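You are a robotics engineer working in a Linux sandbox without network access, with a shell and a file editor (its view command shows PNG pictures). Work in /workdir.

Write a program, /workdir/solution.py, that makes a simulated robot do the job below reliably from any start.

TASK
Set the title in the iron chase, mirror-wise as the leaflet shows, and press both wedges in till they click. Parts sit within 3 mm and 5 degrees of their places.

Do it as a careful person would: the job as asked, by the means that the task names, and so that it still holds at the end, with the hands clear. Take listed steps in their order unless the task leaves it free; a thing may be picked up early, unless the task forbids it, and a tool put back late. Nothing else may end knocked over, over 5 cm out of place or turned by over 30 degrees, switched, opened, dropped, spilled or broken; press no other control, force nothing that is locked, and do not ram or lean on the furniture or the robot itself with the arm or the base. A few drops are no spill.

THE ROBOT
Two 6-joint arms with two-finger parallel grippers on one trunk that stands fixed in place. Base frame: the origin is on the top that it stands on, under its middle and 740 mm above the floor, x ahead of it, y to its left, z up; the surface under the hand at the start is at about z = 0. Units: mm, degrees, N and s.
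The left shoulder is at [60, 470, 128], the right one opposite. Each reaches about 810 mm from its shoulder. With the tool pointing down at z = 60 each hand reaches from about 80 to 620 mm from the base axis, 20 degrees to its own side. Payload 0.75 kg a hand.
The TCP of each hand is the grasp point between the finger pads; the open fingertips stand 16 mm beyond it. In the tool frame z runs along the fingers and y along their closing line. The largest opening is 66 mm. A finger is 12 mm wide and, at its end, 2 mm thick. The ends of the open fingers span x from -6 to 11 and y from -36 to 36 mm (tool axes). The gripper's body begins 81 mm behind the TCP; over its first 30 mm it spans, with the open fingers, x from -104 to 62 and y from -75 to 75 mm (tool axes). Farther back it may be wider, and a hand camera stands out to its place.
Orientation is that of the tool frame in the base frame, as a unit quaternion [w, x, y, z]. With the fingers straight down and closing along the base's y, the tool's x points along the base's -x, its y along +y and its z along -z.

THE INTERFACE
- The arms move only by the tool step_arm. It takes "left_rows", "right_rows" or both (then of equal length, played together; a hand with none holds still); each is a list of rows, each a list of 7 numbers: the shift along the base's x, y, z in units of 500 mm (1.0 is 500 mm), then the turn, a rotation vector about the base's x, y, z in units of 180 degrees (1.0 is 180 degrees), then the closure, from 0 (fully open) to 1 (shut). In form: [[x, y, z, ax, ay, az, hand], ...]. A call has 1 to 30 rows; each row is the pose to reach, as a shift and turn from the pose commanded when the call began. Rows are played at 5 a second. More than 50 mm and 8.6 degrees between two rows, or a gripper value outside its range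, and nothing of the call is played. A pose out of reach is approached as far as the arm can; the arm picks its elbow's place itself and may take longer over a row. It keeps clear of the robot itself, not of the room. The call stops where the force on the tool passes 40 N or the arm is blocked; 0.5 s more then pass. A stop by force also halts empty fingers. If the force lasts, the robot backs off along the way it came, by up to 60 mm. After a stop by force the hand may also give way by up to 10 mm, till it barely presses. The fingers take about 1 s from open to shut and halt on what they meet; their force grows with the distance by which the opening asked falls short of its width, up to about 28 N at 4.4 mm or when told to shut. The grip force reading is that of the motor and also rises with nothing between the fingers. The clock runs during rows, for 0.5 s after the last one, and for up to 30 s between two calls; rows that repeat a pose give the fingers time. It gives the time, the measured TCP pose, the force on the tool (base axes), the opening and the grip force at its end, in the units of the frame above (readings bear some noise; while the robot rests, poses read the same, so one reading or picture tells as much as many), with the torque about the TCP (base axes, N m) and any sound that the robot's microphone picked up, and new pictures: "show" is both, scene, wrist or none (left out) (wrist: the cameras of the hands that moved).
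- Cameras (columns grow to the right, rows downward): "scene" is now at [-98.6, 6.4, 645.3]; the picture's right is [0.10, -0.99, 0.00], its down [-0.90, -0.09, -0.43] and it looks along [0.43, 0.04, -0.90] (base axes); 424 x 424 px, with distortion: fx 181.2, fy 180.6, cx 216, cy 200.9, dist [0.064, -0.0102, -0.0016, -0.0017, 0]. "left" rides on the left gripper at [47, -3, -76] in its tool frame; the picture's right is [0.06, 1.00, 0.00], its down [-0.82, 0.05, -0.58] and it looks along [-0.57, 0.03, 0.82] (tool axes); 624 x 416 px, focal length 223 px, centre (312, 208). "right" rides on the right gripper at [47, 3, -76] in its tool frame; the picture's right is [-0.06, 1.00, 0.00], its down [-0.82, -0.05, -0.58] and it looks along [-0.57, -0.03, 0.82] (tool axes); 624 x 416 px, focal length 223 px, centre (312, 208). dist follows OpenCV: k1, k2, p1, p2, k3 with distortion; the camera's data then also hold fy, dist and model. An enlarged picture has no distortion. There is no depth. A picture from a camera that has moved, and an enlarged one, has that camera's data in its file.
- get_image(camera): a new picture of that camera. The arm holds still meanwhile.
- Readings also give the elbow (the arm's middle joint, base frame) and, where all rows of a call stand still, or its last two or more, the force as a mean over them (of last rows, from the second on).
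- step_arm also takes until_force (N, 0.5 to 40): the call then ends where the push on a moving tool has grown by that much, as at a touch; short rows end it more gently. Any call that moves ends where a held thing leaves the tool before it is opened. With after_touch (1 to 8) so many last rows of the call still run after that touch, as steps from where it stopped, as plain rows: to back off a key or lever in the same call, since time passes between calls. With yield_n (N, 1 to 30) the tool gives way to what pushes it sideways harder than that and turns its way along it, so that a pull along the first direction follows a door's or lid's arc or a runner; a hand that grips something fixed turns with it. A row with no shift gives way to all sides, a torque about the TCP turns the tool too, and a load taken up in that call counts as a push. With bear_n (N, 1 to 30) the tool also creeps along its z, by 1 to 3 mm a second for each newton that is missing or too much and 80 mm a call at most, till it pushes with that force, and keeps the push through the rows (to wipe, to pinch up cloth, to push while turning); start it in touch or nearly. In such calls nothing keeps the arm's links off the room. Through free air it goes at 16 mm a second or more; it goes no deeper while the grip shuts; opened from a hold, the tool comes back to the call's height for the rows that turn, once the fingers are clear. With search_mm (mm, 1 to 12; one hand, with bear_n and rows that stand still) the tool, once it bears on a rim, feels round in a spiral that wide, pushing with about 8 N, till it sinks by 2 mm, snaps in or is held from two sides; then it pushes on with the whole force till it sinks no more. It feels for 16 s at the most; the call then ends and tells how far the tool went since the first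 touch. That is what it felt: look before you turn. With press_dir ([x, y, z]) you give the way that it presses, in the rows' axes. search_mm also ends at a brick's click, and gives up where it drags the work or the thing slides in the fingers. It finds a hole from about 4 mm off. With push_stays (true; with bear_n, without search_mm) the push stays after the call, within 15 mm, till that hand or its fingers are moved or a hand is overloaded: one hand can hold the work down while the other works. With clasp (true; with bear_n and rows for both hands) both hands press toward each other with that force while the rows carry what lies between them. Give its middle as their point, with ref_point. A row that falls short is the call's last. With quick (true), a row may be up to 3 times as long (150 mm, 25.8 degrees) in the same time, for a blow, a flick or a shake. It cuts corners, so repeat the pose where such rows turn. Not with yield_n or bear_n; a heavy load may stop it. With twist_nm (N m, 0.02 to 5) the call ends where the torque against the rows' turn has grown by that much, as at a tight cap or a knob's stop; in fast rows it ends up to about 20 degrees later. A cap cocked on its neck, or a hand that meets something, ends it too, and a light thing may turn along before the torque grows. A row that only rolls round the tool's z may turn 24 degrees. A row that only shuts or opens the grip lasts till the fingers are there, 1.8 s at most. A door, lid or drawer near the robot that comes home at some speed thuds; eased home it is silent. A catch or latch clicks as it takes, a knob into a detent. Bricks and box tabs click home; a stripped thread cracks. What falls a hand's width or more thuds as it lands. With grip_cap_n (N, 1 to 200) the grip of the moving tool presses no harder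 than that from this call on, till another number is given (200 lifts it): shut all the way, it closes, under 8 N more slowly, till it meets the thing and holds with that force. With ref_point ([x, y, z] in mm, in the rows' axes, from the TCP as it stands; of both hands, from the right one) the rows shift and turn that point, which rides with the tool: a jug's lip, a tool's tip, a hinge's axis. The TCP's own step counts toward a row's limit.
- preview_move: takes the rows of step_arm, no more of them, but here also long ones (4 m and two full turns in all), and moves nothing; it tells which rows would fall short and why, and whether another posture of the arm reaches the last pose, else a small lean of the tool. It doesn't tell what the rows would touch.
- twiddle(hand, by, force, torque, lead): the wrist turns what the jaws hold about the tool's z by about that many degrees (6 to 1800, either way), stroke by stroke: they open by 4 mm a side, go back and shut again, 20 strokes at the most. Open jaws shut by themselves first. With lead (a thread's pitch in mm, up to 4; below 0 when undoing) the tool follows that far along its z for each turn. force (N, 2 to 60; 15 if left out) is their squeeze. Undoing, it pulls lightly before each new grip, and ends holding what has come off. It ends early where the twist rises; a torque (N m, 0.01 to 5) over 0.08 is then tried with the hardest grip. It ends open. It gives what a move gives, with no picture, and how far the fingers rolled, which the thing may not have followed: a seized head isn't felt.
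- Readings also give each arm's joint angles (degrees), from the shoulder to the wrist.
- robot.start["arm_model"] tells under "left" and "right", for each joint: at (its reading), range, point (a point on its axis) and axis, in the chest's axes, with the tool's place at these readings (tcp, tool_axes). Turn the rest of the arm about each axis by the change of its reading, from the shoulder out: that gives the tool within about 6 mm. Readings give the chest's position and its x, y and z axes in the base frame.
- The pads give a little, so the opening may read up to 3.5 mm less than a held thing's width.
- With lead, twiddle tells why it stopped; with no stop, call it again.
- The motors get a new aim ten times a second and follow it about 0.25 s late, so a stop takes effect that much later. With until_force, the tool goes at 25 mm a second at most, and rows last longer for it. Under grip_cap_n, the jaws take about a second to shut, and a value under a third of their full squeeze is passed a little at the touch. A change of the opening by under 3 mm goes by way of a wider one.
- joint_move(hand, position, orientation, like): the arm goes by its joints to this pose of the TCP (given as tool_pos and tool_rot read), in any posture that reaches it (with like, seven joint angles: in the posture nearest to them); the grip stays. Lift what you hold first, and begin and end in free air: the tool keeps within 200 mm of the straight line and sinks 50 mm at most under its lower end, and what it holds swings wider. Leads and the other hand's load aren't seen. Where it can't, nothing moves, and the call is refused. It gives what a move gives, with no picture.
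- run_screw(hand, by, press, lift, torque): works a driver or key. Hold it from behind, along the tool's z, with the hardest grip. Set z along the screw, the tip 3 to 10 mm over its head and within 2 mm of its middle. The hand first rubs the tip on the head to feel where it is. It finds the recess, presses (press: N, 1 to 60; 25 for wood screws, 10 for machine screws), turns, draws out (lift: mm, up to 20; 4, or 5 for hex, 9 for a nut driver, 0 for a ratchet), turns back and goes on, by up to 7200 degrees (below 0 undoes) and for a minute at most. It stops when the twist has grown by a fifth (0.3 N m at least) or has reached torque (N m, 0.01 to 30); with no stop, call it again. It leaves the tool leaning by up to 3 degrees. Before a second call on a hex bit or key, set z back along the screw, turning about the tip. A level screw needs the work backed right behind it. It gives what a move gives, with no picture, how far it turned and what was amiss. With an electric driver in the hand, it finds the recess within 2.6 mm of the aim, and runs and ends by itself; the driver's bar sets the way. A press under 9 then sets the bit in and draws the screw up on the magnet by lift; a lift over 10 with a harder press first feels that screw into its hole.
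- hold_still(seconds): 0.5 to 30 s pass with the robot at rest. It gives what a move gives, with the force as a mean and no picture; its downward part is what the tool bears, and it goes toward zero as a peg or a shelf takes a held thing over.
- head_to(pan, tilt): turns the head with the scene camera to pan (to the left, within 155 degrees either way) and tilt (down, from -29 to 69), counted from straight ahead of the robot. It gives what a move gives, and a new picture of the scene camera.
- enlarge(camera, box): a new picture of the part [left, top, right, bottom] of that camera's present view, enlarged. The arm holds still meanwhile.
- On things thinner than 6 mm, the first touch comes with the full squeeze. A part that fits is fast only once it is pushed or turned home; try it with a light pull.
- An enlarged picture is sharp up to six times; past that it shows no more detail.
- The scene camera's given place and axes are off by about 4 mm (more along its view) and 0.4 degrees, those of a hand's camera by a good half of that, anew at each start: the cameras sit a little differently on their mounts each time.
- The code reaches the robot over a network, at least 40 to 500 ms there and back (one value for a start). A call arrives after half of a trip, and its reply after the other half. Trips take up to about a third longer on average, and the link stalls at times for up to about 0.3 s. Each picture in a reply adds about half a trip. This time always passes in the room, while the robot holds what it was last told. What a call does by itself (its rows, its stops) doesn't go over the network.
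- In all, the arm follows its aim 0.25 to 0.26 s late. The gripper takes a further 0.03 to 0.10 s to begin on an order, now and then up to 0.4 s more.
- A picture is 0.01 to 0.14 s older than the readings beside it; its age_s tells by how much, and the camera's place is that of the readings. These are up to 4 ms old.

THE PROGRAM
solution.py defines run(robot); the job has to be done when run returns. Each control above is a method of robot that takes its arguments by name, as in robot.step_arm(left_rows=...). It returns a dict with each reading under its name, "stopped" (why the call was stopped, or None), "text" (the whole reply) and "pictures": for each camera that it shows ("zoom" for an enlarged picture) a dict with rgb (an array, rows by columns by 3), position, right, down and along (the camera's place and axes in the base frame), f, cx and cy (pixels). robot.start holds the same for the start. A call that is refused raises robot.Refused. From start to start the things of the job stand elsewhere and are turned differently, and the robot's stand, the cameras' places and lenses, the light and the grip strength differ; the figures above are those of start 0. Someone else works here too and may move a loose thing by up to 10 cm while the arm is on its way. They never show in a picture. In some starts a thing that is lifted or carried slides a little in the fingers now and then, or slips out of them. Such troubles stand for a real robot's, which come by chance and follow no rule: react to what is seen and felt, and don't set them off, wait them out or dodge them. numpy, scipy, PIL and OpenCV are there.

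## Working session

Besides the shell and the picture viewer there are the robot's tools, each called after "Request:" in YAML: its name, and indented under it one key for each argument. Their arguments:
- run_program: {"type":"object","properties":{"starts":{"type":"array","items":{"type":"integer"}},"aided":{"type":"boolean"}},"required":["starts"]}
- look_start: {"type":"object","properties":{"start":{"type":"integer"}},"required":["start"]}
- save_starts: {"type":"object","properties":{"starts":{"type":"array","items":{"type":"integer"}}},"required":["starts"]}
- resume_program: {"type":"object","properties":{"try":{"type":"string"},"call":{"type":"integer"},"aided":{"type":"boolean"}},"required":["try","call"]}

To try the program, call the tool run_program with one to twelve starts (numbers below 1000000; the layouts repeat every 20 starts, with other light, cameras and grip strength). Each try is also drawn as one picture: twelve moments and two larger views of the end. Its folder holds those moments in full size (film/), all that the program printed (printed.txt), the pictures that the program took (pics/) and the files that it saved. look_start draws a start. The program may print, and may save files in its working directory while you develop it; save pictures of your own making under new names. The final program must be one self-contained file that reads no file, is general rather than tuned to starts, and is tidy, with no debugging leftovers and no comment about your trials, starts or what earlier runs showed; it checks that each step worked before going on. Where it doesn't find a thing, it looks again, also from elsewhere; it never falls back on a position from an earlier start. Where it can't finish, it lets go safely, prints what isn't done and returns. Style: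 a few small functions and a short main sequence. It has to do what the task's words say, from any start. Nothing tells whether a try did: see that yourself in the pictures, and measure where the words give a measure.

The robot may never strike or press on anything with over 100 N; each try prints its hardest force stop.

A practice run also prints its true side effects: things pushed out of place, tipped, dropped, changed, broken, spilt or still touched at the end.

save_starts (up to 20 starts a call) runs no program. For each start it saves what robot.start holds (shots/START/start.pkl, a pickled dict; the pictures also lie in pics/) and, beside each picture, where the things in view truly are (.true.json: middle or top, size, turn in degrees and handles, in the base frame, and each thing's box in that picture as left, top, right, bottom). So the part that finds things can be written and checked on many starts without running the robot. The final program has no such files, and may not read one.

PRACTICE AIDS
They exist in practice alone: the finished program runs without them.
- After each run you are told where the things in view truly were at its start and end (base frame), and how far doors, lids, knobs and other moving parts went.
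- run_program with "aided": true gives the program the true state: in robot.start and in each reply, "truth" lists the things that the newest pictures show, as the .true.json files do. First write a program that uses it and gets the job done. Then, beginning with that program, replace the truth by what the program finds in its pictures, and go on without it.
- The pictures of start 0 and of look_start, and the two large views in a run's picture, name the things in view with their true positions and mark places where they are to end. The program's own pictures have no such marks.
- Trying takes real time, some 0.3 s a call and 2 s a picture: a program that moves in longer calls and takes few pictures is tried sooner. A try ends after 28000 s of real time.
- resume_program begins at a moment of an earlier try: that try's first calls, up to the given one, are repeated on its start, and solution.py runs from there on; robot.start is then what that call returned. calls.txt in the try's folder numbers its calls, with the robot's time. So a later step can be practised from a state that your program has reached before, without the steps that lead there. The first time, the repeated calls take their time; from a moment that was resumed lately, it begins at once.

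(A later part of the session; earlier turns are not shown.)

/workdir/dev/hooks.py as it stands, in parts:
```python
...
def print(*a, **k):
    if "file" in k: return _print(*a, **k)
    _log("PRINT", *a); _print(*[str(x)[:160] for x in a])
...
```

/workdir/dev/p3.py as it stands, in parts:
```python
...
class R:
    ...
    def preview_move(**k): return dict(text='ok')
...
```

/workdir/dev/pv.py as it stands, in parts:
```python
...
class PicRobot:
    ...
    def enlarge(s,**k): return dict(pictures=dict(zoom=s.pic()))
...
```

```bash
cd /workdir; for s in 63 79; do echo == $s; grep -v -E "preview|  fit" runs/034_start$s/log.txt | grep -n -A45 "CHOOSE.*red wedge" | head -70 | cut -c1-220; done
```

```text
== 63
115: 316.9 CHOOSE call 137 cpu 1.2 ('red wedge', 'right', 0, -12, 'margin', 8, array([  76.1, -216.3]), 'direct')
116- 326.5   move left n 19 to [270. 440. 240.] miss [-0.7 -0.6  3.9 -0.2 -0.7 -0.4]  trim [0.26, 0.25] w 38.1
117- 337.1   move right n 28 to [  77.8 -217.5   75.6] miss [ 2.  -0.7 -3.  -0.7 -0.1 -0.5]  trim [-0.16, 0.3] w 43.1
118- 337.1 PRINT Looking again: the red wedge is not where it was
119- 349.5   move right n 28 to [ 270. -440.  240.] miss [-1.3  2.4 -0.8  0.3  0.3  0.6]  trim [-0.17, 0.19] w 43.1
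120- 383.6   move right n 41 to [ 163.1 -105.3   61. ] miss [ 1.1 -0.2  0.6  0.4 -0.  -0.3]  trim [0.01, 0.04] w 66.1
121- 389.8   move right n 15 to [ 163.1 -181.7   61. ] miss [-1.  -0.1  1.8 -0.1 -0.3  0.4]  trim [0.18, 0.06] w 66.1
122- 395.9   move right n 15 to [  90.4 -205.3   61. ] miss [ 0.7 -0.2 -0.3  0.1  0.1 -0.1]  trim [0.18, 0.03] w 66.1
123- 402.1   move right n 15 to [  45.5 -143.5   61. ] miss [ 2.3 -0.2 -1.2 -0.3  0.2  0.1]  trim [0.06, 0.04] w 66.1
124- 408.3   move right n 15 to [ 90.4 -81.7  61. ] miss [-1.5  0.5 -0.6 -0.3 -0.1  0.2]  trim [-0.08, 0.18] w 66.1
125- 408.3 FALLEN 1 red wedge views 5 score 0.85 [ 112.4 -145.2   10.7] top [-0.  0.  1.] true [([112.0, -140.0, 11.0], 0)] cpu 26
126: 408.3 CHOOSE call 164 cpu 1.6 ('red wedge', 'right', 180, -12, 'margin', 8, array([ 110.5, -143.5]), 'direct')
127- 443.4   move right n 9 to [ 108.8 -142.4   75.6] miss [ 0.4 -1.1  0.7  0.5  0.1 -0.4]  trim [0.16, -0.04] w 42.9
128- 446.5   move right n 3 to [ 108.1 -141.1   52.7] miss [ 0.2 -1.6 -1.4 -0.5 -0.2 -0.3]  trim [0.09, -0.07] w 42.9
129- 448.8   move right n 3 to [ 108.1 -141.1   30.7] miss [-0.  -0.2 -0.6 -0.3 -0.1 -0. ]  trim [0.01, -0.02] w 42.9
130- 454.0   move right n 5 to [ 108.2 -141.    75.7] miss [-1.6  0.9  1.1  0.2  0.4  0.1]  trim [0.05, 0.03] w 28.7
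131- 454.0 PICK call 173 cpu 1.0 ('held', array([-1.5, -0.2, -0.2,  0. ,  0.5,  0. ]), 'err', array([-0. , -0.6,  0.5,  1.7, -0.9,  2.3]))
132- 463.5   move right n 25 to [288.4 -38.4  83.1] miss [ 0.1  2.4  1.1  0.1 -0.2 -0.2]  trim [-0.05, 0.36] w 28.7
133- 463.5 SEE_CHASE call 176 cpu 0.5 est [-44.6  25.4  63.7] yaw -179.3 true [-45.6  24.9  63. ] yaw -179.0
134- 468.8   move right n 12 to [276.9  73.7  71.2] miss [ 2.4 -1.4  1.4 -0.2 -0.1  0.1]  trim [-0.06, 0.58] w 28.7
135- 470.6   move right n 1 to [276.9  73.7  71.2] miss [-0.3 -1.8 -2.9 -0.2  0.4 -0.2]  trim [-0.06, 0.42] w 28.7
136- 473.0   move right n 3 to [276.9  73.7  53.2] miss [ 0.3 -2.  -1.4 -0.2  0.   0. ]  trim [-0.01, 0.25] w 28.7
137- 473.0 SEE_CHASE call 180 cpu 0.2 est [69.9 25.2 31.5] yaw 179.8 true [68.1 26.  31. ] yaw -180.0
138- 475.8   move right n 2 to [277.9  65.9  53.2] miss [-3.9  1.2 -2.2 -0.   0.1  0.4] touch trim [-0.01, 0.25] w 28.7
139- 477.6   move right n 1 to [277.9  65.9  53.2] miss [-3.1  1.1 -1.5 -0.1 -0.1  0.4]  trim [-0.03, 0.21] w 28.7
140- 479.5   move right n 1 to [277.9  65.9  53.2] miss [-2.8  1.5 -0.2  0.1 -0.1  0.1]  trim [-0.03, 0.2] w 28.7
141- 481.2   move right n 1 to [277.9  65.9  53.2] miss [-1.8  1.3  0.4  0.2  0.1  0.3]  trim [-0.03, 0.21] w 28.7
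142- 483.1   move right n 1 to [277.9  65.9  53.2] miss [-0.3  0.1  0.5  0.1 -0.2 -0.2]  trim [-0.03, 0.21] w 28.7
143- 485.7   move right n 5 to [277.9  65.9  35.2] miss [ 0.   1.   4.1  0.7 -0.2 -0.1] touch trim [-0.03, 0.21] w 28.7
144- 485.7 SEE_CHASE call 187 cpu 0.2 est [64.7 24.  19.5] yaw 179.9 true [62.9 24.6 19. ] yaw -180.0
145- 491.0   move right n 4 to [277.3  66.2  72.7] miss [ 0.1 -0.2 -1.3 -0.1 -0.1 -0. ]  trim [-0.04, 0.15] w 38.0
146- 491.0 INSERT call 189 cpu 2.0 ('true [-0.9  0.6  0. ]', 'err', array([ 0. , -0.5,  0.8,  0.8,  0.2,  1.9]))
147- 500.0   move right n 23 to [ 270. -440.  240.] miss [-0.8  0.7  0.7  0.2 -0.7  0.1]  trim [0.36, -0.03] w 38.0
148- 507.6   move left n 18 to [277.8  67.2  82.4] miss [ 0.4  1.5 -2.9  0.3  0.1  0.4]  trim [0.13, 0.03] w 43.4
149- 507.6 SEE_CHASE call 194 cpu 0.3 
150- 511.0   move left n 3 to [277.6  66.6  55.9] miss [ 0.4  0.2 -2.   0.4  0.2 -0.1]  trim [0.01, 0.11] w 43.4
151- 511.0 SEE_CHASE call 196 cpu 0.3 
152- 516.2   move left n 4 to [277.6  66.7  37.9] miss [ 0.2  1.1  9.2  0.  -0.1 -0.1] touch trim [0.01, 0.11] w 0.0
153- 518.0   move left n 1 to [277.6  66.7  53.9] miss [-0.5  0.5  0.  -0.   0.1  0.3]  trim [0.04, 0.06] w 0.0
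154- 520.9   move left n 6 to [277.6  66.7  31.9] miss [-0.2  1.5 15.2 -0.3 -0.3  0.2] touch trim [0.04, 0.06] w 0.0
155- 522.8   move left n 1 to [277.6  66.7  53.9] miss [-0.1  0.4 -1.2  0.1 -0.  -0.1]  trim [0.02, 0.02] w 0.0
156- 525.9   move left n 7 to [277.6  66.7  25.9] miss [-0.1  0.4 21.3 -0.5 -0.3 -0. ] touch trim [0.02, 0.02] w 0.0
157- 527.7   move left n 1 to [277.6  66.7  53.9] miss [-0.6  0.5 -1.1 -0.1 -0.  -0. ]  trim [0.05, -0.08] w 0.0
158- 531.2 REPLY step_arm stopped in row 10 (left hand): the force on the tool passed its limit at 46 N (the readings are from after the stop); the commanded pose is now the measured one {'stopped in row 10 (left hand)':
159- 532.3 PRINT Looking again: the left arm was stopped
160- 536.1   move left n 3 to [278.7  68.2  75. ] miss [ 0.5  0.2  0.1  0.2 -0.2  0. ]  trim [0.02, -0.03] w 8.0
161- 542.2   move left n 18 to [270. 440. 240.] miss [-1.2  0.3  2.1 -0.1 -0.7 -0.1]  trim [0.52, -0.1] w 8.0
162- 567.0   move left n 18 to [276.7  66.   82.5] miss [ 0.  -0.2 -3.8  0.3  0.2  0.1]  trim [0.14, -0.04] w 43.1
163- 567.0 SEE_CHASE call 218 cpu 0.4 
164- 570.4   move left n 3 to [276.5  66.7  55.9] miss [-0.2 -0.6 -1.2  0.3  0.2 -0.1]  trim [0.02, 0.09] w 43.1
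165- 570.4 SEE_CHASE call 220 cpu 0.3 
166- 575.8   move left n 4 to [276.5  66.6  37.9] miss [-0.1  0.2  9.2  0.1 -0.  -0. ] touch trim [0.02, 0.09] w 0.1
167- 577.7   move left n 1 to [276.5  66.6  53.9] miss [-0.3  0.4 -0.9  0.3 -0.  -0.1]  trim [-0.02, 0.1] w 0.1
168- 580.6   move left n 6 to [276.5  66.6  31.9] miss [ 0.2  0.3 15.7 -0.4 -0.3  0. ] touch trim [-0.02, 0.1] w 0.1
169- 582.4   move left n 1 to [276.5  66.6  53.9] miss [-1.   1.8 -0.5  0.2  0.1  0. ]  trim [0.03, -0.01] w 0.1
170- 584.2   move left n 1 to [276.5  66.6  53.9] miss [-0.9  0.2 -1.4  0.1  0.1 -0.1]  trim [0.0, -0.03] w 0.1
171- 587.2   move left n 7 to [276.5  66.6  25.9] miss [-0.6  0.6 21.5 -0.5 -0.2 -0.1] touch trim [0.0, -0.03] w 0.1
== 79
121: 242.8 CHOOSE call 148 cpu 1.2 ('red wedge', 'right', 0, 0, 'margin', 8, array([ 348.4, -145.5]), 'direct')
122- 249.8   move left n 19 to [270. 440. 240.] miss [-1.4 -0.   4.1 -0.3 -0.7 -0.5]  trim [0.3, 0.15] w 38.4
123- 259.2   move right n 29 to [ 349.8 -143.4   74.5] miss [-0.3  1.2 -3.9 -0.6  0.5  0.1]  trim [0.0, 0.09] w 42.6
124- 261.2   move right n 4 to [ 350.6 -143.9   51.3] miss [-1.8  0.7 -2.2 -0.2  0.1  0.1]  trim [-0.06, 0.04] w 42.6
125- 262.5   move right n 2 to [ 350.6 -143.9   29.3] miss [-1.4  0.8 -0.2  0.1 -0.2  0.2]  trim [-0.02, -0.04] w 42.6
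126- 263.8   move right n 1 to [ 350.9 -144.1   29.2] miss [-1.4  0.7  0.3 -0.5  0.1  0.2]  trim [-0.05, 0.04] w 42.6
127- 264.9   move right n 1 to [ 350.9 -144.1   29.2] miss [-0.1  0.9  0.8  0.  -0.3  0.1]  trim [-0.02, 0.03] w 42.6
128- 268.4   move right n 5 to [ 350.9 -144.1   74.2] miss [0.2 0.8 1.3 0.1 0.  0. ]  trim [-0.02, 0.12] w 28.8
129- 268.4 PICK call 161 cpu 1.4 ('held', array([-0.1,  0.1,  2.2, -0.1,  1.1,  0.1]), 'err', array([ 0.3, -0.3,  0.5,  2.7, -0.6,  6.1]))
130- 271.4   move right n 8 to [349.4  26.4  84.6] miss [ 1.5 -0.6  0.9  0.3 -0.  -0.5]  trim [0.14, -0.07] w 28.8
131- 271.4 SEE_CHASE call 163 cpu 0.5 est [68.  24.3 65.9] yaw 177.9 true [69.4 22.8 66. ] yaw -2.0
132- 273.3   move right n 2 to [352.9  20.7  72.4] miss [-0.6  0.2 -2.7 -0.1 -0.  -0. ]  trim [0.11, -0.23] w 28.8
133- 274.8   move right n 3 to [352.9  20.7  54.4] miss [ 0.1  1.1  1.   0.1 -0.1  0.5]  trim [0.08, -0.11] w 28.8
134- 274.8 SEE_CHASE call 166 cpu 0.2 est [71.1 24.  34.5] yaw -179.6 true [71.4 22.8 35. ] yaw 1.0
135- 276.5   move right n 2 to [352.8  28.8  54.4] miss [ 3.7 -1.4  0.7 -0.1  0.  -0.3] touch trim [0.08, -0.11] w 28.8
136- 277.5   move right n 1 to [352.8  28.8  54.4] miss [ 3.2 -1.6 -0.5 -0.2  0.1 -0.3]  trim [-0.0, 0.03] w 28.8
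137- 278.6   move right n 1 to [352.8  28.8  54.4] miss [ 1.5 -1.6 -2.2 -0.4 -0.  -0.1]  trim [-0.06, 0.04] w 28.8
138- 279.6   move right n 1 to [352.8  28.8  54.4] miss [ 1.4 -0.   1.4  0.4 -0.2 -0.1]  trim [0.01, 0.04] w 28.8
139- 280.7   move right n 1 to [352.8  28.8  54.4] miss [ 0.4 -1.3  0.8 -0.1  0.  -0.1]  trim [0.08, -0.06] w 28.8
140- 282.6   move right n 5 to [352.8  28.8  36.4] miss [ 0.3 -0.2  3.8  0.  -0.2  0.1] touch trim [0.08, -0.06] w 28.8
141- 282.6 SEE_CHASE call 173 cpu 0.2 est [64.2 24.1 19.7] yaw -179.9 true [64.4 22.9 20. ] yaw 0.0
142- 285.9   move right n 4 to [353.3  28.1  71.4] miss [-0.8 -0.9 -2.2 -0.3  0.2  0.1]  trim [0.08, -0.19] w 37.7
143- 285.9 INSERT call 175 cpu 1.6 ('true [ 0.6 -0.1  0. ]', 'err', array([ 0.6, -0.4,  0.7,  1.4, -0.7,  6. ]))
144- 292.9   move right n 22 to [ 270. -440.  240.] miss [-2.1  1.1  5.5 -0.1 -1.   0.5]  trim [0.64, 0.08] w 37.7
145- 298.9   move left n 18 to [349.8 128.1  82.5] miss [ 0.2  1.3 -2.1  0.4  0.4  0.5]  trim [0.07, 0.22] w 43.3
146- 298.9 SEE_CHASE call 180 cpu 0.2 
147- 302.6   move left n 12 to [351.7  22.5  55.9] miss [ 0.6  0.2 -1.2  0.2  0.   0.4]  trim [-0.09, 0.33] w 43.3
148- 302.6 SEE_CHASE call 182 cpu 0.2 
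149- 305.5   move left n 1 to [351.7  22.5  54. ] miss [-0.2  0.3 -2.   0.1 -0.  -0.1]  trim [-0.1, 0.26] w 0.0
150- 306.6   move left n 1 to [351.7  22.5  54. ] miss [ 0.6 -0.8  1.4 -0.  -0.1 -0. ]  trim [-0.13, 0.39] w 0.0
151- 308.5   move left n 5 to [351.7  22.5  38. ] miss [ 0.7 -1.2  8.5 -0.3 -0.4 -0.1] touch trim [-0.13, 0.39] w 0.0
152- 309.7   move left n 1 to [351.7  22.5  54. ] miss [ 0.4 -2.   2.5 -0.2 -0.1 -0. ]  trim [-0.18, 0.61] w 0.0
153- 310.7   move left n 1 to [351.7  22.5  54. ] miss [-0.3 -0.8 -0.  -0.2 -0.1 -0. ]  trim [-0.17, 0.59] w 0.0
154- 312.9   move left n 6 to [351.7  22.5  32. ] miss [-0.3 -0.2 14.5 -0.5 -0.4 -0.1] touch trim [-0.17, 0.59] w 0.0
155- 313.9   move left n 1 to [351.7  22.5  54. ] miss [-1.1  0.8 -4.4  0.2  0.1 -0.1]  trim [-0.19, 0.39] w 0.0
156- 315.0   move left n 1 to [351.7  22.5  54. ] miss [-0.9 -0.  -0.2  0.2  0.1 -0. ]  trim [-0.22, 0.44] w 0.0
157- 317.3   move left n 7 to [351.7  22.5  26. ] miss [-0.2 -0.3 20.5 -0.3 -0.3 -0.1] touch trim [-0.22, 0.44] w 0.0
158- 318.4   move left n 1 to [351.7  22.5  54. ] miss [-0.7 -0.7  2.  -0.3 -0.1 -0. ]  trim [-0.13, 0.38] w 0.0
159- 319.4   move left n 1 to [351.7  22.5  54. ] miss [ 0.2 -0.4  2.4 -0.2 -0.4 -0. ]  trim [-0.04, 0.34] w 0.0
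160- 320.5   move left n 1 to [351.7  22.5  54. ] miss [-0.3 -0.2  0.7 -0.  -0.1 -0. ]  trim [-0.02, 0.33] w 0.0
161- 323.2   move left n 9 to [351.7  22.5  20. ] miss [-0.5  0.4 26.5 -0.9 -0.7 -0.1] touch trim [-0.02, 0.33] w 0.0
162- 324.3   move left n 1 to [351.7  22.5  54. ] miss [-1.2  0.6 -0.5  0.1  0.1 -0. ]  trim [0.02, 0.23] w 0.0
163- 327.3   move left n 10 to [351.7  22.5  14. ] miss [-0.8  0.6 32.4 -0.7 -0.4 -0.1] touch trim [0.02, 0.23] w 0.0
164- 329.0   move left n 3 to [351.7  22.5  76. ] miss [-0.5 -0.1 -1.9 -0.1 -0.   0. ]  trim [0.03, 0.07] w 0.0
165- 329.0 PRINT Looking again: the red wedge does not click
166- 335.0   move left n 20 to [270. 440. 240.] miss [-1.3 -1.5  3.8 -0.  -0.3 -0.3]  trim [0.29, 0.4] w 0.0
```

```bash
cd /workdir; ls runs/034_start63 | grep -v fit | head -30; sed -n 1,5p runs/034_start63/calls.txt | cut -c1-300; grep -n -i -E "heard|snap|pop" runs/034_start63/* 2>/dev/null | head; for d in runs/0[23]*_start*/; do n=$(grep -c "heard" $d/log.txt 2>/dev/null); w=$(grep -c "INSERT" $d/log.txt 2>/dev/null); [ -f $d/log.txt ] && echo -n "$(basename $d):$n/$w "; done
```

```text
calls.txt
fallen1.pkl
film
film.png
log.txt
moves.pkl
pics
printed.txt
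solution.py
survey0.pkl
survey1.pkl
survey10.pkl
survey11.pkl
survey2.pkl
survey3.pkl
survey4.pkl
survey5.pkl
survey6.pkl
survey7.pkl
survey8.pkl
survey9.pkl
1 1.3 s joint_move
2 2.6 s joint_move
3 3.0 s preview_move
4 6.3 s step_arm
5 6.8 s preview_move
runs/034_start63/solution.py:694:    """Notes in which steps a wedge was heard to snap home, and not to pop out again."""
runs/034_start63/solution.py:700:        for sound in re.findall("snap|pop", str(reply.get("heard"))):
runs/034_start63/solution.py:701:            (self.clicked.add if sound == "snap" else self.clicked.discard)(self.step)
022_start0:2/10 022_start1:0/1 023_start1:7/10 023_start10:3/10 023_start2:2/10 023_start3:2/10 023_start4:4/10 023_start5:10/5 023_start6:2/10 023_start7:2/10 023_start8:2/10 023_start9:1/9 024_start10:25/10 024_start11:1/6 024_start12:46/5 024_start13:0/2 024_start14:49/5 024_start15:3/9 024_start16:0/1 024_start17:48/5 024_start18:32/9 024_start19:45/8 024_start5:48/5 024_start8:36/5 025_start31:1/8 025_start32:1/8 025_start36:1/8 025_start39:0/2 026_start40:0/3 026_start41:0/2 026_start42:0/1 026_start43:0/3 026_start45:0/2 026_start47:0/1 026_start52:0/2 026_start54:0/3 027_start51:1/9 027_start53:2/10 027_start55:2/10 027_start56:1/7 027_start57:2/10 027_start59:1/8 027_start72:2/10 027_start74:2/10 028_start2:2/10 028_start7:2/10 029_start100:2/10 029_start101:2/10 029_start103:2/10 029_start104:2/10 029_start105:2/10 029_start106:2/10 029_start108:2/10 029_start109:2/10 029_start110:2/10 029_start111:2/10 030_start112:2/10 030_start113:2/10 030_start114:2/10 030_start115:2/10 030_start116:2/10 030_start117:2/10 030_start118:2/10 030_start119:2/10 030_start122:2/10 030_start127:2/10 030_start129:2/10 031_start114:2/5 032_start15:0/0 032_start16:0/0 032_start2:0/0 032_start9:0/0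 034_start209:2/10 034_start29:2/10 034_start49:2/10 034_start61:2/10 034_start62:2/10 034_start63:0/6 034_start69:0/0 034_start76:2/10 034_start79:0/6 034_start89:0/0 
```

```bash
cd /workdir; grep -h "heard" runs/03*/log.txt | cut -c1-200 | sed 's/^ *[0-9.]* //' | sort | uniq -c
```

```text
     36 REPLY step_arm None {'heard': 'snap'}
```

```bash
cd /workdir; awk '$2>274 && $2<290' runs/034_start79/calls.txt; echo; awk '$2>478 && $2<494' runs/034_start63/calls.txt; cat dev/exp_press.py; grep -B3 -A3 "heard" runs/034_start61/log.txt | cut -c1-200
```

```text
281 274.8 s step_arm
282 274.9 s enlarge
283 275.3 s preview_move
284 276.5 s step_arm
285 276.5 s preview_move
286 277.5 s step_arm
287 277.6 s preview_move
288 278.6 s step_arm
289 278.7 s preview_move
290 279.6 s step_arm
291 279.7 s preview_move
292 280.7 s step_arm
293 280.8 s preview_move
294 282.6 s step_arm
295 282.7 s enlarge
296 284.2 s step_arm
297 284.3 s preview_move
298 285.9 s step_arm
299 286.5 s preview_move
300 286.9 s preview_move
301 287.1 s preview_move

315 478.1 s preview_move
316 479.5 s step_arm
317 479.9 s preview_move
318 481.2 s step_arm
319 481.7 s preview_move
320 483.1 s step_arm
321 483.5 s preview_move
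322 485.7 s step_arm
323 486.2 s enlarge
324 488.6 s step_arm
325 489.0 s preview_move
326 491.0 s step_arm
327 492.0 s preview_move
328 492.6 s preview_move
329 493.3 s preview_move

# ---- practice only: let wedges go before they click, to exercise press() ----
_go0 = Arm.go; _SH = dict(ins=False)
_insert1 = insert
def insert(arm, bench, step, slot):
    _SH["ins"] = (bench, slot) if step.kind in WEDGES else False
    try: return _insert1(arm, bench, step, slot)
    finally: _SH["ins"] = False
def _go1(self, goal, step=10.0, touching=False):
    if _SH["ins"] and self.load and touching:
        b, slot = _SH["ins"]; z = (inv(b.chase) @ goal @ self.load.pose)[2, 3] - slot[2, 3]
        if z < 0: goal = shifted(goal, Z * (_UP - z))
    return _go0(self, goal, step, touching)
Arm.go = _go1
_UP = 5
 345.2 SEE_CHASE call 186 cpu 0.3 est [71.9 23.4 33.6] yaw 0.4 true [71.4 22.8 33. ] yaw 180.0
 347.4   move right n 3 to [278.3 -13.7  53.8] miss [ 2.1 -1.2 -0.6 -0.3  0.1  0.2] touch trim [0.08, -0.0] w 28.7
 348.6   move right n 1 to [278.3 -13.7  53.8] miss [ 0.1 -1.  -0.7 -0.2  0.2 -0.2]  trim [0.06, -0.0] w 28.7
 350.6 REPLY step_arm None {'heard': 'snap'}
 350.6   move right n 5 to [278.3 -13.7  35.8] miss [-0.1  0.5  3.5  0.1 -0.  -0. ] touch trim [0.06, -0.0] w 28.7
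 350.6   fit 57 chase  sup 0.98 doubt [0.1 0.2 0.3] chg [ 0.4  0.2  0.1  0.1 -0.   0.2]
 350.6 SEE_CHASE call 190 cpu 0.2 est [63.4 24.1 19.4] yaw -0.2 true [63.4 22.9 19. ] yaw 180.0
--
 502.4   move left n 1 to [277.5 -63.6  51.6] miss [-0.2  1.3 -2.1  0.1 -0.  -0.2]  trim [0.29, -0.48] w 20.8
 503.6   move left n 1 to [277.5 -63.6  51.6] miss [ 0.1 -0.   2.4  0.1  0.1  0.1]  trim [0.27, -0.32] w 20.8
 504.9   move left n 1 to [277.5 -63.6  51.6] miss [ 1.2  0.6 -0.1  0.1 -0.3  0.4]  trim [0.25, -0.29] w 20.8
 506.9 REPLY step_arm None {'heard': 'snap'}
 506.9   move left n 5 to [277.5 -63.6  33.6] miss [0.5 0.9 3.8 0.2 0.1 0.3] touch trim [0.25, -0.29] w 20.8
 506.9   fit 91 chase  sup 0.86 doubt [0.1 0.2 0.4] chg [-0.1  0.8 -0.9  0.2  0.1  0. ]
 506.9 SEE_CHASE call 286 cpu 0.2 est [ 64.4 -28.1  20.8] yaw 0.3 true [ 63.5 -28.1  19. ] yaw -0.0
```

```bash
cd /workdir; cat > solution.py <<'EOF'
import numpy as np
def show(tag, r):
    keys = {k: v for k, v in r.items() if k in ("t", "heard", "stopped", "right_tool_pos", "right_wrist_force", "right_grip_width")}
    print(tag, keys, "| HEARD IN TEXT" if "heard" in r["text"] or "snap" in r["text"] else "")
    if "truth" in r:
        print("   ", [(t["name"], t["centre"], t.get("yaw"), t.get("tilt")) for t in r["truth"] if "red" in t["name"]])
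def run(robot):
    show("start", robot.start)
    print(robot.start["text"][:700])
    r = robot.enlarge(camera="right", box=[84, 0, 540, 304]); show("enl", r); print(r["text"][:300])
    r = robot.hold_still(seconds=1); show("hold", r)
    for k in range(5):
        r = robot.step_arm(right_rows=[[0, 0, 2.5/500, 0, 0, 0, 1], [0, 0, 5/500, 0, 0, 0, 1], [0, 0, 5/500, 0, 0, 0, 1]]); show("up", r)
    r = robot.enlarge(camera="right", box=[84, 0, 540, 304]); show("enl", r)
    for k in range(7):
        r = robot.step_arm(right_rows=[[0, 0, -2.5/500, 0, 0, 0, 1], [0, 0, -5/500, 0, 0, 0, 1], [0, 0, -5/500, 0, 0, 0, 1]]); show("down", r)
    r = robot.enlarge(camera="right", box=[84, 0, 540, 304]); show("enl", r)
EOF
```

```text
(no output)
```

Request:
resume_program:
  try: "034_start79"
  call: 294
  aided: true

```text
start 79: the program ran to its end; ended at 298 s after 16 calls; force stops 0; side effects: wedge long is still touched; picture: runs/035_start79/film.png
truly, at the start (base frame, mm): iron chase middle [333.0, 90.0, 9.0], turned -89.0 degrees; letter m type middle [197.0, 100.0, 12.0], turned -127.0 degrees; letter u type middle [92.0, 261.0, 12.0], turned -6.0 degrees; letter b type middle [307.0, -93.0, 12.0], turned 56.0 degrees; letter l type middle [239.0, 224.0, 12.0], turned 156.0 degrees; letter a type middle [143.0, 206.0, 12.0], turned 171.0 degrees; rosette type middle [475.0, -180.0, 12.0], turned 95.0 degrees; wooden spacer middle [312.0, 386.0, 10.0], turned -162.0 degrees; wooden spacer middle [153.0, -66.0, 10.0], turned -145.0 degrees; red wedge middle [354.0, -148.0, 11.0], turned -122.0 degrees; orange wedge middle [312.0, 245.0, 11.0], turned -100.0 degrees; title leaflet middle [482.0, 100.0, 147.0], turned -90.0 degrees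; green handle middle [375.0, -225.0, 45.0], turned -90.0 degrees; red handle middle [305.0, -225.0, 45.0], turned -90.0 degrees; blue handle middle [235.0, -225.0, 45.0], turned -90.0 degrees; white handle middle [335.0, -290.0, 45.0], turned -90.0 degrees
truly, at the end (base frame, mm): iron chase middle [333.0, 90.0, 9.0], turned -89.0 degrees; letter m type middle [356.0, 147.0, 20.0], turned -89.0 degrees; letter u type middle [357.0, 120.0, 20.0], turned -89.0 degrees; letter b type middle [356.0, 96.0, 20.0], turned -89.0 degrees; letter l type middle [357.0, 74.0, 20.0], turned -89.0 degrees; letter a type middle [357.0, 49.0, 20.0], turned -89.0 degrees; wooden spacer middle [312.0, 386.0, 10.0], turned -162.0 degrees; wooden spacer middle [153.0, -66.0, 10.0], turned -145.0 degrees; red wedge middle [358.0, 26.0, 19.0], turned -89.0 degrees; orange wedge middle [312.0, 245.0, 11.0], turned -100.0 degrees; title leaflet middle [482.0, 100.0, 147.0], turned -90.0 degrees; green handle middle [375.0, -225.0, 45.0], turned -90.0 degrees; red handle middle [305.0, -225.0, 45.0], turned -90.0 degrees; blue handle middle [235.0, -225.0, 45.0], turned -90.0 degrees; white handle middle [335.0, -290.0, 45.0], turned -90.0 degrees; yellow handle middle [235.0, -290.0, 45.0], turned -90.0 degrees
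3.0], -89.0, 1), ('red handle', [305.0, -225.0, 45.0], -90.0, 0)]
up {'stopped': None, 't': 288.7, 'right_tool_pos': [360.5, 20.5, 46.4], 'right_wrist_force': [-3.1, -6.6, -0.9], 'right_grip_width': 28.8} 
    [('red wedge', [355.0, 24.0, 27.0], -89.0, 1), ('red handle', [305.0, -225.0, 45.0], -90.0, 0)]
up {'stopped': None, 't': 289.9, 'right_tool_pos': [360.0, 19.9, 50.7], 'right_wrist_force': [-3.8, -6.2, -1.5], 'right_grip_width': 28.8} 
    [('red wedge', [355.0, 24.0, 31.0], -89.0, 1), ('red handle', [305.0, -225.0, 45.0], -90.0, 0)]
enl {'stopped': None} 
    [('red wedge', [355.0, 24.0, 31.0], -89.0, 1), ('red handle', [305.0, -225.0, 45.0], -90.0, 0)]
down {'stopped': None, 't': 291.2, 'right_tool_pos': [361.0, 21.7, 49.5], 'right_wrist_force': [3.0, 4.0, 1.2], 'right_grip_width': 28.8} 
    [('red wedge', [356.0, 26.0, 30.0], -89.0, 1), ('red handle', [305.0, -225.0, 45.0], -90.0, 0)]
down {'stopped': None, 't': 292.4, 'right_tool_pos': [361.0, 21.9, 46.9], 'right_wrist_force': [3.0, 4.8, 1.6], 'right_grip_width': 28.8} 
    [('red wedge', [356.0, 26.0, 27.0], -89.0, 1), ('red handle', [305.0, -225.0, 45.0], -90.0, 0)]
down {'stopped': None, 't': 293.6, 'right_tool_pos': [361.4, 22.8, 44.2], 'right_wrist_force': [1.9, 3.5, 2.7], 'right_grip_width': 28.8} 
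    [('red wedge', [357.0, 27.0, 25.0], -89.0, 1), ('red handle', [305.0, -225.0, 45.0], -90.0, 0)]
down {'stopped': None, 't': 294.7, 'right_tool_pos': [361.9, 22.5, 40.0], 'right_wrist_force': [1.8, 2.7, 1.9], 'right_grip_width': 28.8} 
    [('red wedge', [357.0, 27.0, 21.0], -89.0, 1), ('red handle', [305.0, -225.0, 45.0], -90.0, 0)]
down {'stopped': None, 't': 295.9, 'right_tool_pos': [362.0, 22.2, 38.6], 'right_wrist_force': [1.3, -0.4, 7.4], 'right_grip_width': 28.8, 'heard': 'snap'} | HEARD IN TEXT
    [('red wedge', [358.0, 26.0, 19.0], -89.0, 1), ('red handle', [305.0, -225.0, 45.0], -90.0, 0)]
down {'stopped': None, 't': 297.1, 'right_tool_pos': [361.9, 22.4, 38.4], 'right_wrist_force': [2.3, 3.7, 12.9], 'right_grip_width': 28.8} 
    [('red wedge', [358.0, 26.0, 19.0], -89.0, 0), ('red handle', [305.0, -225.0, 45.0], -90.0, 0)]
down {'stopped': None, 't': 298.3, 'right_tool_pos': [361.9, 22.4, 38.3], 'right_wrist_force': [0.8, 0.5, 15.1], 'right_grip_width': 28.8} 
    [('red wedge', [358.0, 26.0, 19.0], -89.0, 0), ('red handle', [305.0, -225.0, 45.0], -90.0, 0)]
enl {'stopped': None} 
    [('red wedge', [358.0, 26.0, 19.0], -89.0, 0), ('red handle', [305.0, -225.0, 45.0], -90.0, 0)]
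```

```bash
cd /workdir; head -c 3800 runs/035_start79/printed.txt
```

```text
start {'stopped': None, 't': 282.3, 'right_tool_pos': [362.6, 22.0, 39.4], 'right_wrist_force': [1.2, 0.3, 3.8], 'right_grip_width': 28.8} 
    [('red wedge', [358.0, 27.0, 20.0], -89.0, 2), ('red handle', [305.0, -225.0, 45.0], -90.0, 0)]
t: 282.3
left_tool_pos: [271.0, 440.7, 248.7]
left_tool_rot: [0.012, -0.01, 1.0, -0.01]
left_wrist_force: [-0.2, -0.9, -0.2]
left_moment: [0.04, -0.03, 0.07]
left_grip_width: 38.2
left_grasp_force: 0.2
left_joint angles: [6.9, -28.5, 0.0, 113.1, 1.0, 93.9, 8.1]
left_elbow: [-29.7, 480.9, 421.7]
right_tool_pos: [362.6, 22.0, 39.4]
right_tool_rot: [-0.015, 0.753, -0.658, 0.0]
right_wrist_force: [1.2, 0.3, 3.8]
right_moment: [-0.11, 0.03, -0.05]
right_grip_width: 28.8
right_grasp_force: 32.8
right_joint angles: [58.5, 51.9, 0.0, 43.3, -0.3, 83.1, -39.1]
right_elbow: [199.6, -236.5, 267.3]
right joints allow a turn about the tool's z of: [210.0, -130.0]
chest position: [-0.0, 0.2, 128.0]
chest a
enl {'stopped': None} 
    [('red wedge', [358.0, 27.0, 20.0], -89.0, 2), ('red handle', [305.0, -225.0, 45.0], -90.0, 0)]
1.37 times; it has an f, cx and cy of its own
hold {'stopped': None, 't': 284.0, 'right_tool_pos': [362.0, 21.9, 38.6], 'right_wrist_force': [-0.6, -1.2, 5.9], 'right_grip_width': 28.8, 'heard': 'snap'} | HEARD IN TEXT
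    [('red wedge', [358.0, 26.0, 19.0], -89.0, 1), ('red handle', [305.0, -225.0, 45.0], -90.0, 0)]
up {'stopped': None, 't': 285.2, 'right_tool_pos': [361.6, 21.8, 38.6], 'right_wrist_force': [-4.5, -8.6, -0.6], 'right_grip_width': 28.8, 'heard': 'pop'} | HEARD IN TEXT
    [('red wedge', [357.0, 26.0, 19.0], -89.0, 1), ('red handle', [305.0, -225.0, 45.0], -90.0, 0)]
up {'stopped': None, 't': 286.4, 'right_tool_pos': [361.7, 21.9, 40.1], 'right_wrist_force': [-2.2, -4.7, -0.9], 'right_grip_width': 28.8} 
    [('red wedge', [357.0, 26.0, 21.0], -89.0, 1), ('red handle', [305.0, -225.0, 45.0], -90.0, 0)]
up {'stopped': None, 't': 287.5, 'right_tool_pos': [361.8, 21.6, 42.5], 'right_wrist_force': [-2.3, -6.6, -3.9], 'right_grip_width': 28.8} 
    [('red wedge', [357.0, 26.0, 23.0], -89.0, 1), ('red handle', [305.0, -225.0, 45.0], -90.0, 0)]
up {'stopped': None, 't': 288.7, 'right_tool_pos': [360.5, 20.5, 46.4], 'right_wrist_force': [-3.1, -6.6, -0.9], 'right_grip_width': 28.8} 
    [('red wedge', [355.0, 24.0, 27.0], -89.0, 1), ('red handle', [305.0, -225.0, 45.0], -90.0, 0)]
up {'stopped': None, 't': 289.9, 'right_tool_pos': [360.0, 19.9, 50.7], 'right_wrist_force': [-3.8, -6.2, -1.5], 'right_grip_width': 28.8} 
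    [('red wedge', [355.0, 24.0, 31.0], -89.0, 1), ('red handle', [305.0, -225.0, 45.0], -90.0, 0)]
enl {'stopped': None} 
    [('red wedge', [355.0, 24.0, 31.0], -89.0, 1), ('red handle', [305.0, -225.0, 45.0], -90.0, 0)]
down {'stopped': None, 't': 291.2, 'right_tool_pos': [361.0, 21.7, 49.5], 'right_wrist_force': [3.0, 4.0, 1.2], 'right_grip_width': 28.8} 
    [('red wedge', [356.0, 26.0, 30.0], -89.0, 1), ('red handle', [305.0, -225.0, 45.0], -90.0, 0)]
down {'stopped': None, 't': 292.4, 'right_tool_pos': [361.0, 21.9, 46.9], 'right_wrist_force': [3.0, 4.8, 1.6], 'right_grip_width': 28.8} 
    [('red wedge', [356.0, 26.0, 27.0], -89.0, 1), ('red handle', [305.0, -225.0, 45.0], -90.0, 0)]
down {'stopped': None, 't': 293.6, 'right_tool_pos': [361.4, 22.8, 44.2], 'right_wrist_force': [1.9, 3.5, 2.7], 'right_grip_width': 28.8} 
    [('red wedge', [357.0, 27.0, 25.0], -89.0, 1), ('red handle', [305.0, -225.0, 45.0], -90.0, 0)]
down {'stopped': None, 't': 294.7, 'right_tool_pos': [361.9, 22.5, 40.0], 'right_wrist_force': [1.8, 2.7, 1.9], 'right_grip_width': 28.8} 
    [('red wedge', [357.0, 27.0, 21.0], -89.0, 1), ('red handle', [305.0, -225.0, 45.0], -90.0, 0)]
down {'stopped': None, 't': 295.9, 'right_tool_pos': [362.0, 22.2, 38.6], 'right_wrist_force': [1.3, -0.4, 
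```

```bash
cd /workdir; cat > solution.py <<'EOF'
import numpy as np, time
def show(tag, r):
    keys = {k: v for k, v in r.items() if k in ("t", "heard", "right_wrist_force")}
    print(tag, keys, "| HEARD IN TEXT" if "heard" in r["text"] or "snap" in r["text"] else "", [(t["centre"][2], t.get("tilt")) for t in r.get("truth", []) if "red w" in t["name"]])
def run(robot):
    show("start", robot.start)
    time.sleep(3)
    r = robot.enlarge(camera="right", box=[84, 0, 540, 304]); show("enl", r)
    r = robot.preview_move(right_rows=[[0, 0, 2.5/500, 0, 0, 0, 1]]); show("preview", r)
    r = robot.hold_still(seconds=1); show("hold", r)
    for k in range(2):
        r = robot.step_arm(right_rows=[[0, 0, 2.5/500, 0, 0, 0, 1], [0, 0, 5/500, 0, 0, 0, 1], [0, 0, 5/500, 0, 0, 0, 1]]); show("up", r)
    r = robot.step_arm(right_rows=[[0, 0, -z/500, 0, 0, 0, 1] for z in (4, 8, 12, 16, 16)]); show("down", r)
EOF
```

```text
(no output)
```

Request:
resume_program:
  try: "034_start79"
  call: 294
  aided: true

```text
start 79: the program ran to its end; ended at 291 s after 6 calls; force stops 0; side effects: wedge long is still touched; picture: runs/036_start79/film.png
truly, at the start (base frame, mm): iron chase middle [333.0, 90.0, 9.0], turned -89.0 degrees; letter m type middle [197.0, 100.0, 12.0], turned -127.0 degrees; letter u type middle [92.0, 261.0, 12.0], turned -6.0 degrees; letter b type middle [307.0, -93.0, 12.0], turned 56.0 degrees; letter l type middle [239.0, 224.0, 12.0], turned 156.0 degrees; letter a type middle [143.0, 206.0, 12.0], turned 171.0 degrees; rosette type middle [475.0, -180.0, 12.0], turned 95.0 degrees; wooden spacer middle [312.0, 386.0, 10.0], turned -162.0 degrees; wooden spacer middle [153.0, -66.0, 10.0], turned -145.0 degrees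; red wedge middle [354.0, -148.0, 11.0], turned -122.0 degrees; orange wedge middle [312.0, 245.0, 11.0], turned -100.0 degrees; title leaflet middle [482.0, 100.0, 147.0], turned -90.0 degrees; green handle middle [375.0, -225.0, 45.0], turned -90.0 degrees; red handle middle [305.0, -225.0, 45.0], turned -90.0 degrees; blue handle middle [235.0, -225.0, 45.0], turned -90.0 degrees; white handle middle [335.0, -290.0, 45.0], turned -90.0 degrees
truly, at the end (base frame, mm): iron chase middle [333.0, 90.0, 9.0], turned -89.0 degrees; letter m type middle [356.0, 147.0, 20.0], turned -89.0 degrees; letter u type middle [357.0, 120.0, 20.0], turned -89.0 degrees; letter b type middle [356.0, 96.0, 20.0], turned -89.0 degrees; letter l type middle [357.0, 74.0, 20.0], turned -89.0 degrees; letter a type middle [357.0, 49.0, 20.0], turned -89.0 degrees; wooden spacer middle [312.0, 386.0, 10.0], turned -162.0 degrees; wooden spacer middle [153.0, -66.0, 10.0], turned -145.0 degrees; red wedge middle [358.0, 26.0, 19.0], turned -89.0 degrees; orange wedge middle [312.0, 245.0, 11.0], turned -100.0 degrees; title leaflet middle [482.0, 100.0, 147.0], turned -90.0 degrees; green handle middle [375.0, -225.0, 45.0], turned -90.0 degrees; red handle middle [305.0, -225.0, 45.0], turned -90.0 degrees; blue handle middle [235.0, -225.0, 45.0], turned -90.0 degrees; white handle middle [335.0, -290.0, 45.0], turned -90.0 degrees; yellow handle middle [235.0, -290.0, 45.0], turned -90.0 degrees
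start {'t': 282.3, 'right_wrist_force': [1.2, 0.3, 3.8]}  [(20.0, 2)]
enl {}  [(19.0, 1)]
preview {}  [(19.0, 1)]
hold {'t': 287.1, 'right_wrist_force': [0.1, -1.4, 5.7]}  [(19.0, 1)]
up {'t': 288.2, 'right_wrist_force': [-5.3, -8.1, -1.4], 'heard': 'pop'} | HEARD IN TEXT [(19.0, 1)]
up {'t': 289.4, 'right_wrist_force': [-4.6, -8.8, -2.2]}  [(22.0, 1)]
down {'t': 291.0, 'right_wrist_force': [3.5, 2.5, 12.5], 'heard': 'snap'} | HEARD IN TEXT [(19.0, 1)]
```

```bash
cd /workdir; for s in 69 89 209; do echo == $s; grep -v -E "preview" runs/034_start$s/log.txt | head -32 | cut -c1-200; done
```

```text
== 69
   0.0 fingers 1.0 [1.6 1.6 0.9]
   1.1 fingers 1.0 [-1.7  1.1  3.6]
   5.0   move left n 8 to [270. 440. 240.] miss [-1.3 -1.3  1.1 -0.3 -0.3 -0.2]  trim [0.32, -0.08] w 65.8
   9.4   move right n 16 to [ 270. -440.  240.] miss [-1.8  2.2  4.1  0.1 -0.3  0.1]  trim [0.32, 0.32] w 66.0
  10.6 enlarge keys ['stopped', 'text', '4.20 times; it has an f, cx and cy of its own', 'truth', 'pictures']
  10.6 CHOOSE call 11 cpu 5.1 ('letter M', 'right', 168, 12, 'margin', 2, array([ 450.7, -302.9]), array([160., -40.]))
  44.3   move right n 39 to [ 449.5 -296.    72.6] miss [-0.  -4.8 -4.9 -0.2  0.2  0.2]  trim [0.21, -0.24] w 48.0
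  44.3   fit 1 letter M  sup 0.56 doubt [0.7 1.3 5. ] chg [ 49.6  21.6  21.3   4.9 -10.2   0.3]
  44.3 PRINT Looking again: the letter M is not where it was
  58.2   move right n 40 to [ 270. -440.  240.] miss [ 2.   2.5 -0.2  0.2  0.2 -0.1]  trim [-0.19, 0.02] w 48.0
  59.4 PRINT Looking again: no way to bring the letter M to its place
  79.6 PRINT Looking again: no way to bring the letter M to its place
  97.9 PRINT Looking again: no way to bring the letter M to its place
 116.6 PRINT Looking again: no way to bring the letter M to its place
 137.2 PRINT Looking again: no way to bring the letter M to its place
 155.9 PRINT Looking again: no way to bring the letter M to its place
 176.6 PRINT Looking again: no way to bring the letter M to its place
 195.0 PRINT Looking again: no way to bring the letter M to its place
 214.6 PRINT Looking again: no way to bring the letter M to its place
 234.5 PRINT Looking again: no way to bring the letter M to its place
 252.8 PRINT Looking again: no way to bring the letter M to its place
 252.8 PRINT Not done: letter M, letter U, letter B, letter L, letter A, red wedge, spacer, rosette, spacer, orange wedge
 271.4 PRINT VERDICT ['letter M', 'letter U', 'letter B', 'letter L', 'letter A', 'red wedge', 'spacer', 'rosette', 'spacer', 'orange wedge']
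== 89
   0.0 fingers 1.0 [-3.3 -2.4  2.9]
   1.0 fingers 1.0 [ 0.3 -0.5 -2.1]
   4.2   move left n 7 to [270. 440. 240.] miss [ 0.3 -1.8  2.6  0.  -0.7 -0.2]  trim [0.22, 0.19] w 66.0
   8.8   move right n 17 to [ 270. -440.  240.] miss [-2.3 -0.7  1.  -0.  -0.3  0.1]  trim [0.47, -0.2] w 66.1
  10.0 enlarge keys ['stopped', 'text', '5.42 times; it has an f, cx and cy of its own', 'truth', 'pictures']
  10.0 CHOOSE call 11 cpu 5.0 ('letter M', 'right', 168, 12, 'margin', 2, array([ 456.6, -308.8]), array([160., -60.]))
  38.0   move right n 27 to [ 455.4 -302.    72.6] miss [ 2.5  1.1 -2.2 -0.1  0.2  0. ]  trim [-0.08, 0.36] w 47.9
  38.0   fit 1 letter M  sup 0.11 doubt [0.2 0.8 3.8] chg [31.8 -0.1  9.1  0.8 -5.9  0.9]
  38.0 PRINT Looking again: the letter M is not where it was
  48.0   move right n 27 to [ 270. -440.  240.] miss [-1.6  1.5 -0.1  0.2 -0.3  0.3]  trim [0.28, 0.09] w 47.9
  49.0 PRINT Looking again: the letter M is not seen
  60.9 PRINT Looking again: the letter M is not seen
  74.4 PRINT Looking again: the letter M is not seen
  89.0 PRINT Looking again: the letter M is not seen
 103.0 PRINT Looking again: the letter M is not seen
 117.9 PRINT Looking again: the letter M is not seen
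 131.1 PRINT Looking again: the letter M is not seen
 146.7 PRINT Looking again: the letter M is not seen
 160.3 PRINT Looking again: the letter M is not seen
 174.0 PRINT Looking again: the letter M is not seen
 185.5 PRINT Looking again: the letter M is not seen
 185.5 PRINT Not done: letter M, letter U, letter B, letter L, letter A, red wedge, spacer, rosette, spacer, orange wedge
 199.5 PRINT VERDICT ['letter M', 'letter U', 'letter B', 'letter L', 'letter A', 'red wedge', 'spacer', 'rosette', 'spacer', 'orange wedge']
== 209
   0.0 fingers 1.0 [-0.3 -0.8  3.7]
   1.4 fingers 1.0 [ 0.7 -1.   4.2]
   5.1   move left n 7 to [270. 440. 240.] miss [-2.2  0.   1.  -0.1 -0.6  0.2]  trim [0.55, -0.26] w 66.2
   9.8   move right n 17 to [ 270. -440.  240.] miss [-1.3 -0.8  3.8  0.3 -0.5  0.1]  trim [0.38, 0.24] w 65.9
  11.1 enlarge keys ['stopped', 'text', '4.51 times; it has an f, cx and cy of its own', 'truth', 'pictures']
  11.1 CHOOSE call 11 cpu 5.4 ('letter M', 'right', 168, 12, 'margin', 2, array([ 456.6, -308.8]), array([160., -60.]))
  44.5   move right n 40 to [ 455.4 -302.    72.6] miss [ 1.1 -0.4 -5.  -0.5  0.3 -0.1]  trim [-0.18, 0.38] w 48.1
  44.5   fit 1 letter M  sup 0.03 doubt [10.4 13.4  8.9] chg [ 0.  0.  0.  0. -0.  0.]
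  44.5 PRINT Looking again: the letter M is not where it was
  58.4   move right n 41 to [ 270. -440.  240.] miss [-1.   3.5 -2.9  0.3  0.3  0.2]  trim [-0.23, 0.02] w 48.1
  59.6 CHOOSE call 26 cpu 0.8 ('letter M', 'right', 0, 0, 'margin', 8, array([ 379. , -262.6]), 'direct')
  79.2   move right n 16 to [ 380.1 -264.8   72.5] miss [ 0.2 -1.8 -1.2 -0.3 -0.2  0.1]  trim [-0.2, -0.21] w 43.2
  79.2   fit 2 letter M  sup 1.00 doubt [0.2 0.1 0.6] chg [-5.7 -1.   1.4 -0.7  0.6 -2.4]
  81.3   move right n 3 to [ 379.1 -264.3   49.5] miss [ 1.4  0.1  0.3  0.1 -0.2 -0.1]  trim [-0.21, -0.16] w 43.2
  83.0   move right n 3 to [ 379.1 -264.3   27.5] miss [-0.8  0.3  1.4  0.2  0.2  0.2]  trim [-0.15, -0.15] w 43.2
  83.0   fit 3 letter M  sup 0.90 doubt [0.1 0.1 0.3] chg [-0.3  0.5  0.8  0.  -0.  -0.1]
  86.8   move right n 5 to [ 379.  -264.1   72.6] miss [ 0.3 -0.3 -0.3  0.3 -0.1  0. ]  trim [-0.13, -0.21] w 29.6
  86.8   fit 4 letter M held sup 0.96 doubt [0.1 0.1 0.4] chg [ 0.  -0.2 -0.1 -0.8 -0.4 -0. ]
  86.8 PICK call 35 cpu 1.3 ('held', array([-0. , -0.1,  0.6, -0. , -1.1,  0. ]), 'err', array([-0.4,  0.3, -0. ,  0.3, -1.2, -2.1]))
  99.2   move right n 43 to [308.1  -4.1  81.1] miss [ 2.5 -1.6  0.7 -0.2 -0.  -0.4]  trim [-0.16, -0.06] w 29.6
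  99.2   fit 5 letter M held sup 1.00 doubt [0.1 0.1 0.3] chg [-0.3  0.1 -0.8  0.   0.2 -0. ]
  99.2   fit 6 chase  sup 0.89 doubt [0.1 0.1 0.2] chg [ 2.2  0.7 -2.8 -0.1 -0.1 -0.7]
  99.2 SEE_CHASE call 39 cpu 0.5 est [-55.5  25.5  65.5] yaw 0.3 true [-55.   24.4  63.5] yaw -0.0
 101.3   move right n 2 to [301.   -1.2  69.8] miss [-0.8  0.  -0.2  0.   0.2  0.3]  trim [-0.16, -0.08] w 29.6
 102.9   move right n 3 to [301.   -1.2  51.8] miss [-0.5  1.1  0.6  0.1  0.2  0.3]  trim [-0.19, 0.01] w 29.6
 102.9   fit 7 chase  sup 0.96 doubt [0.1 0.1 0.1] chg [ 0.2 -0.1  0.5  0.   0.   0. ]
 102.9 SEE_CHASE call 42 cpu 0.2 est [-45.1  23.   33.2] yaw 0.3 true [-45.8  22.3  31.5] yaw -0.0
 105.0   move right n 3 to [308.6  -3.9  51.8] miss [-1.3  1.6  1.   0.  -0.1  0.3] touch trim [-0.19, 0.01] w 29.6
 106.3   move right n 1 to [308.6  -3.9  51.8] miss [-1.8  0.4 -0.2 -0.2  0.1  0.3]  trim [-0.19, 0.02] w 29.6
 107.6   move right n 1 to [308.6  -3.9  51.8] miss [-1.   1.5 -0.3  0.2 -0.2  0.2]  trim [-0.19, 0.02] w 29.6
 108.8   move right n 1 to [308.6  -3.9  51.8] miss [-1.4  1.4 -0.3  0.3 -0.   0.2]  trim [-0.18, -0.02] w 29.6
 110.0   move right n 1 to [308.6  -3.9  51.8] miss [-1.1 -0.7  0.  -0.3 -0.1  0.3]  trim [-0.16, -0.06] w 29.6
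```

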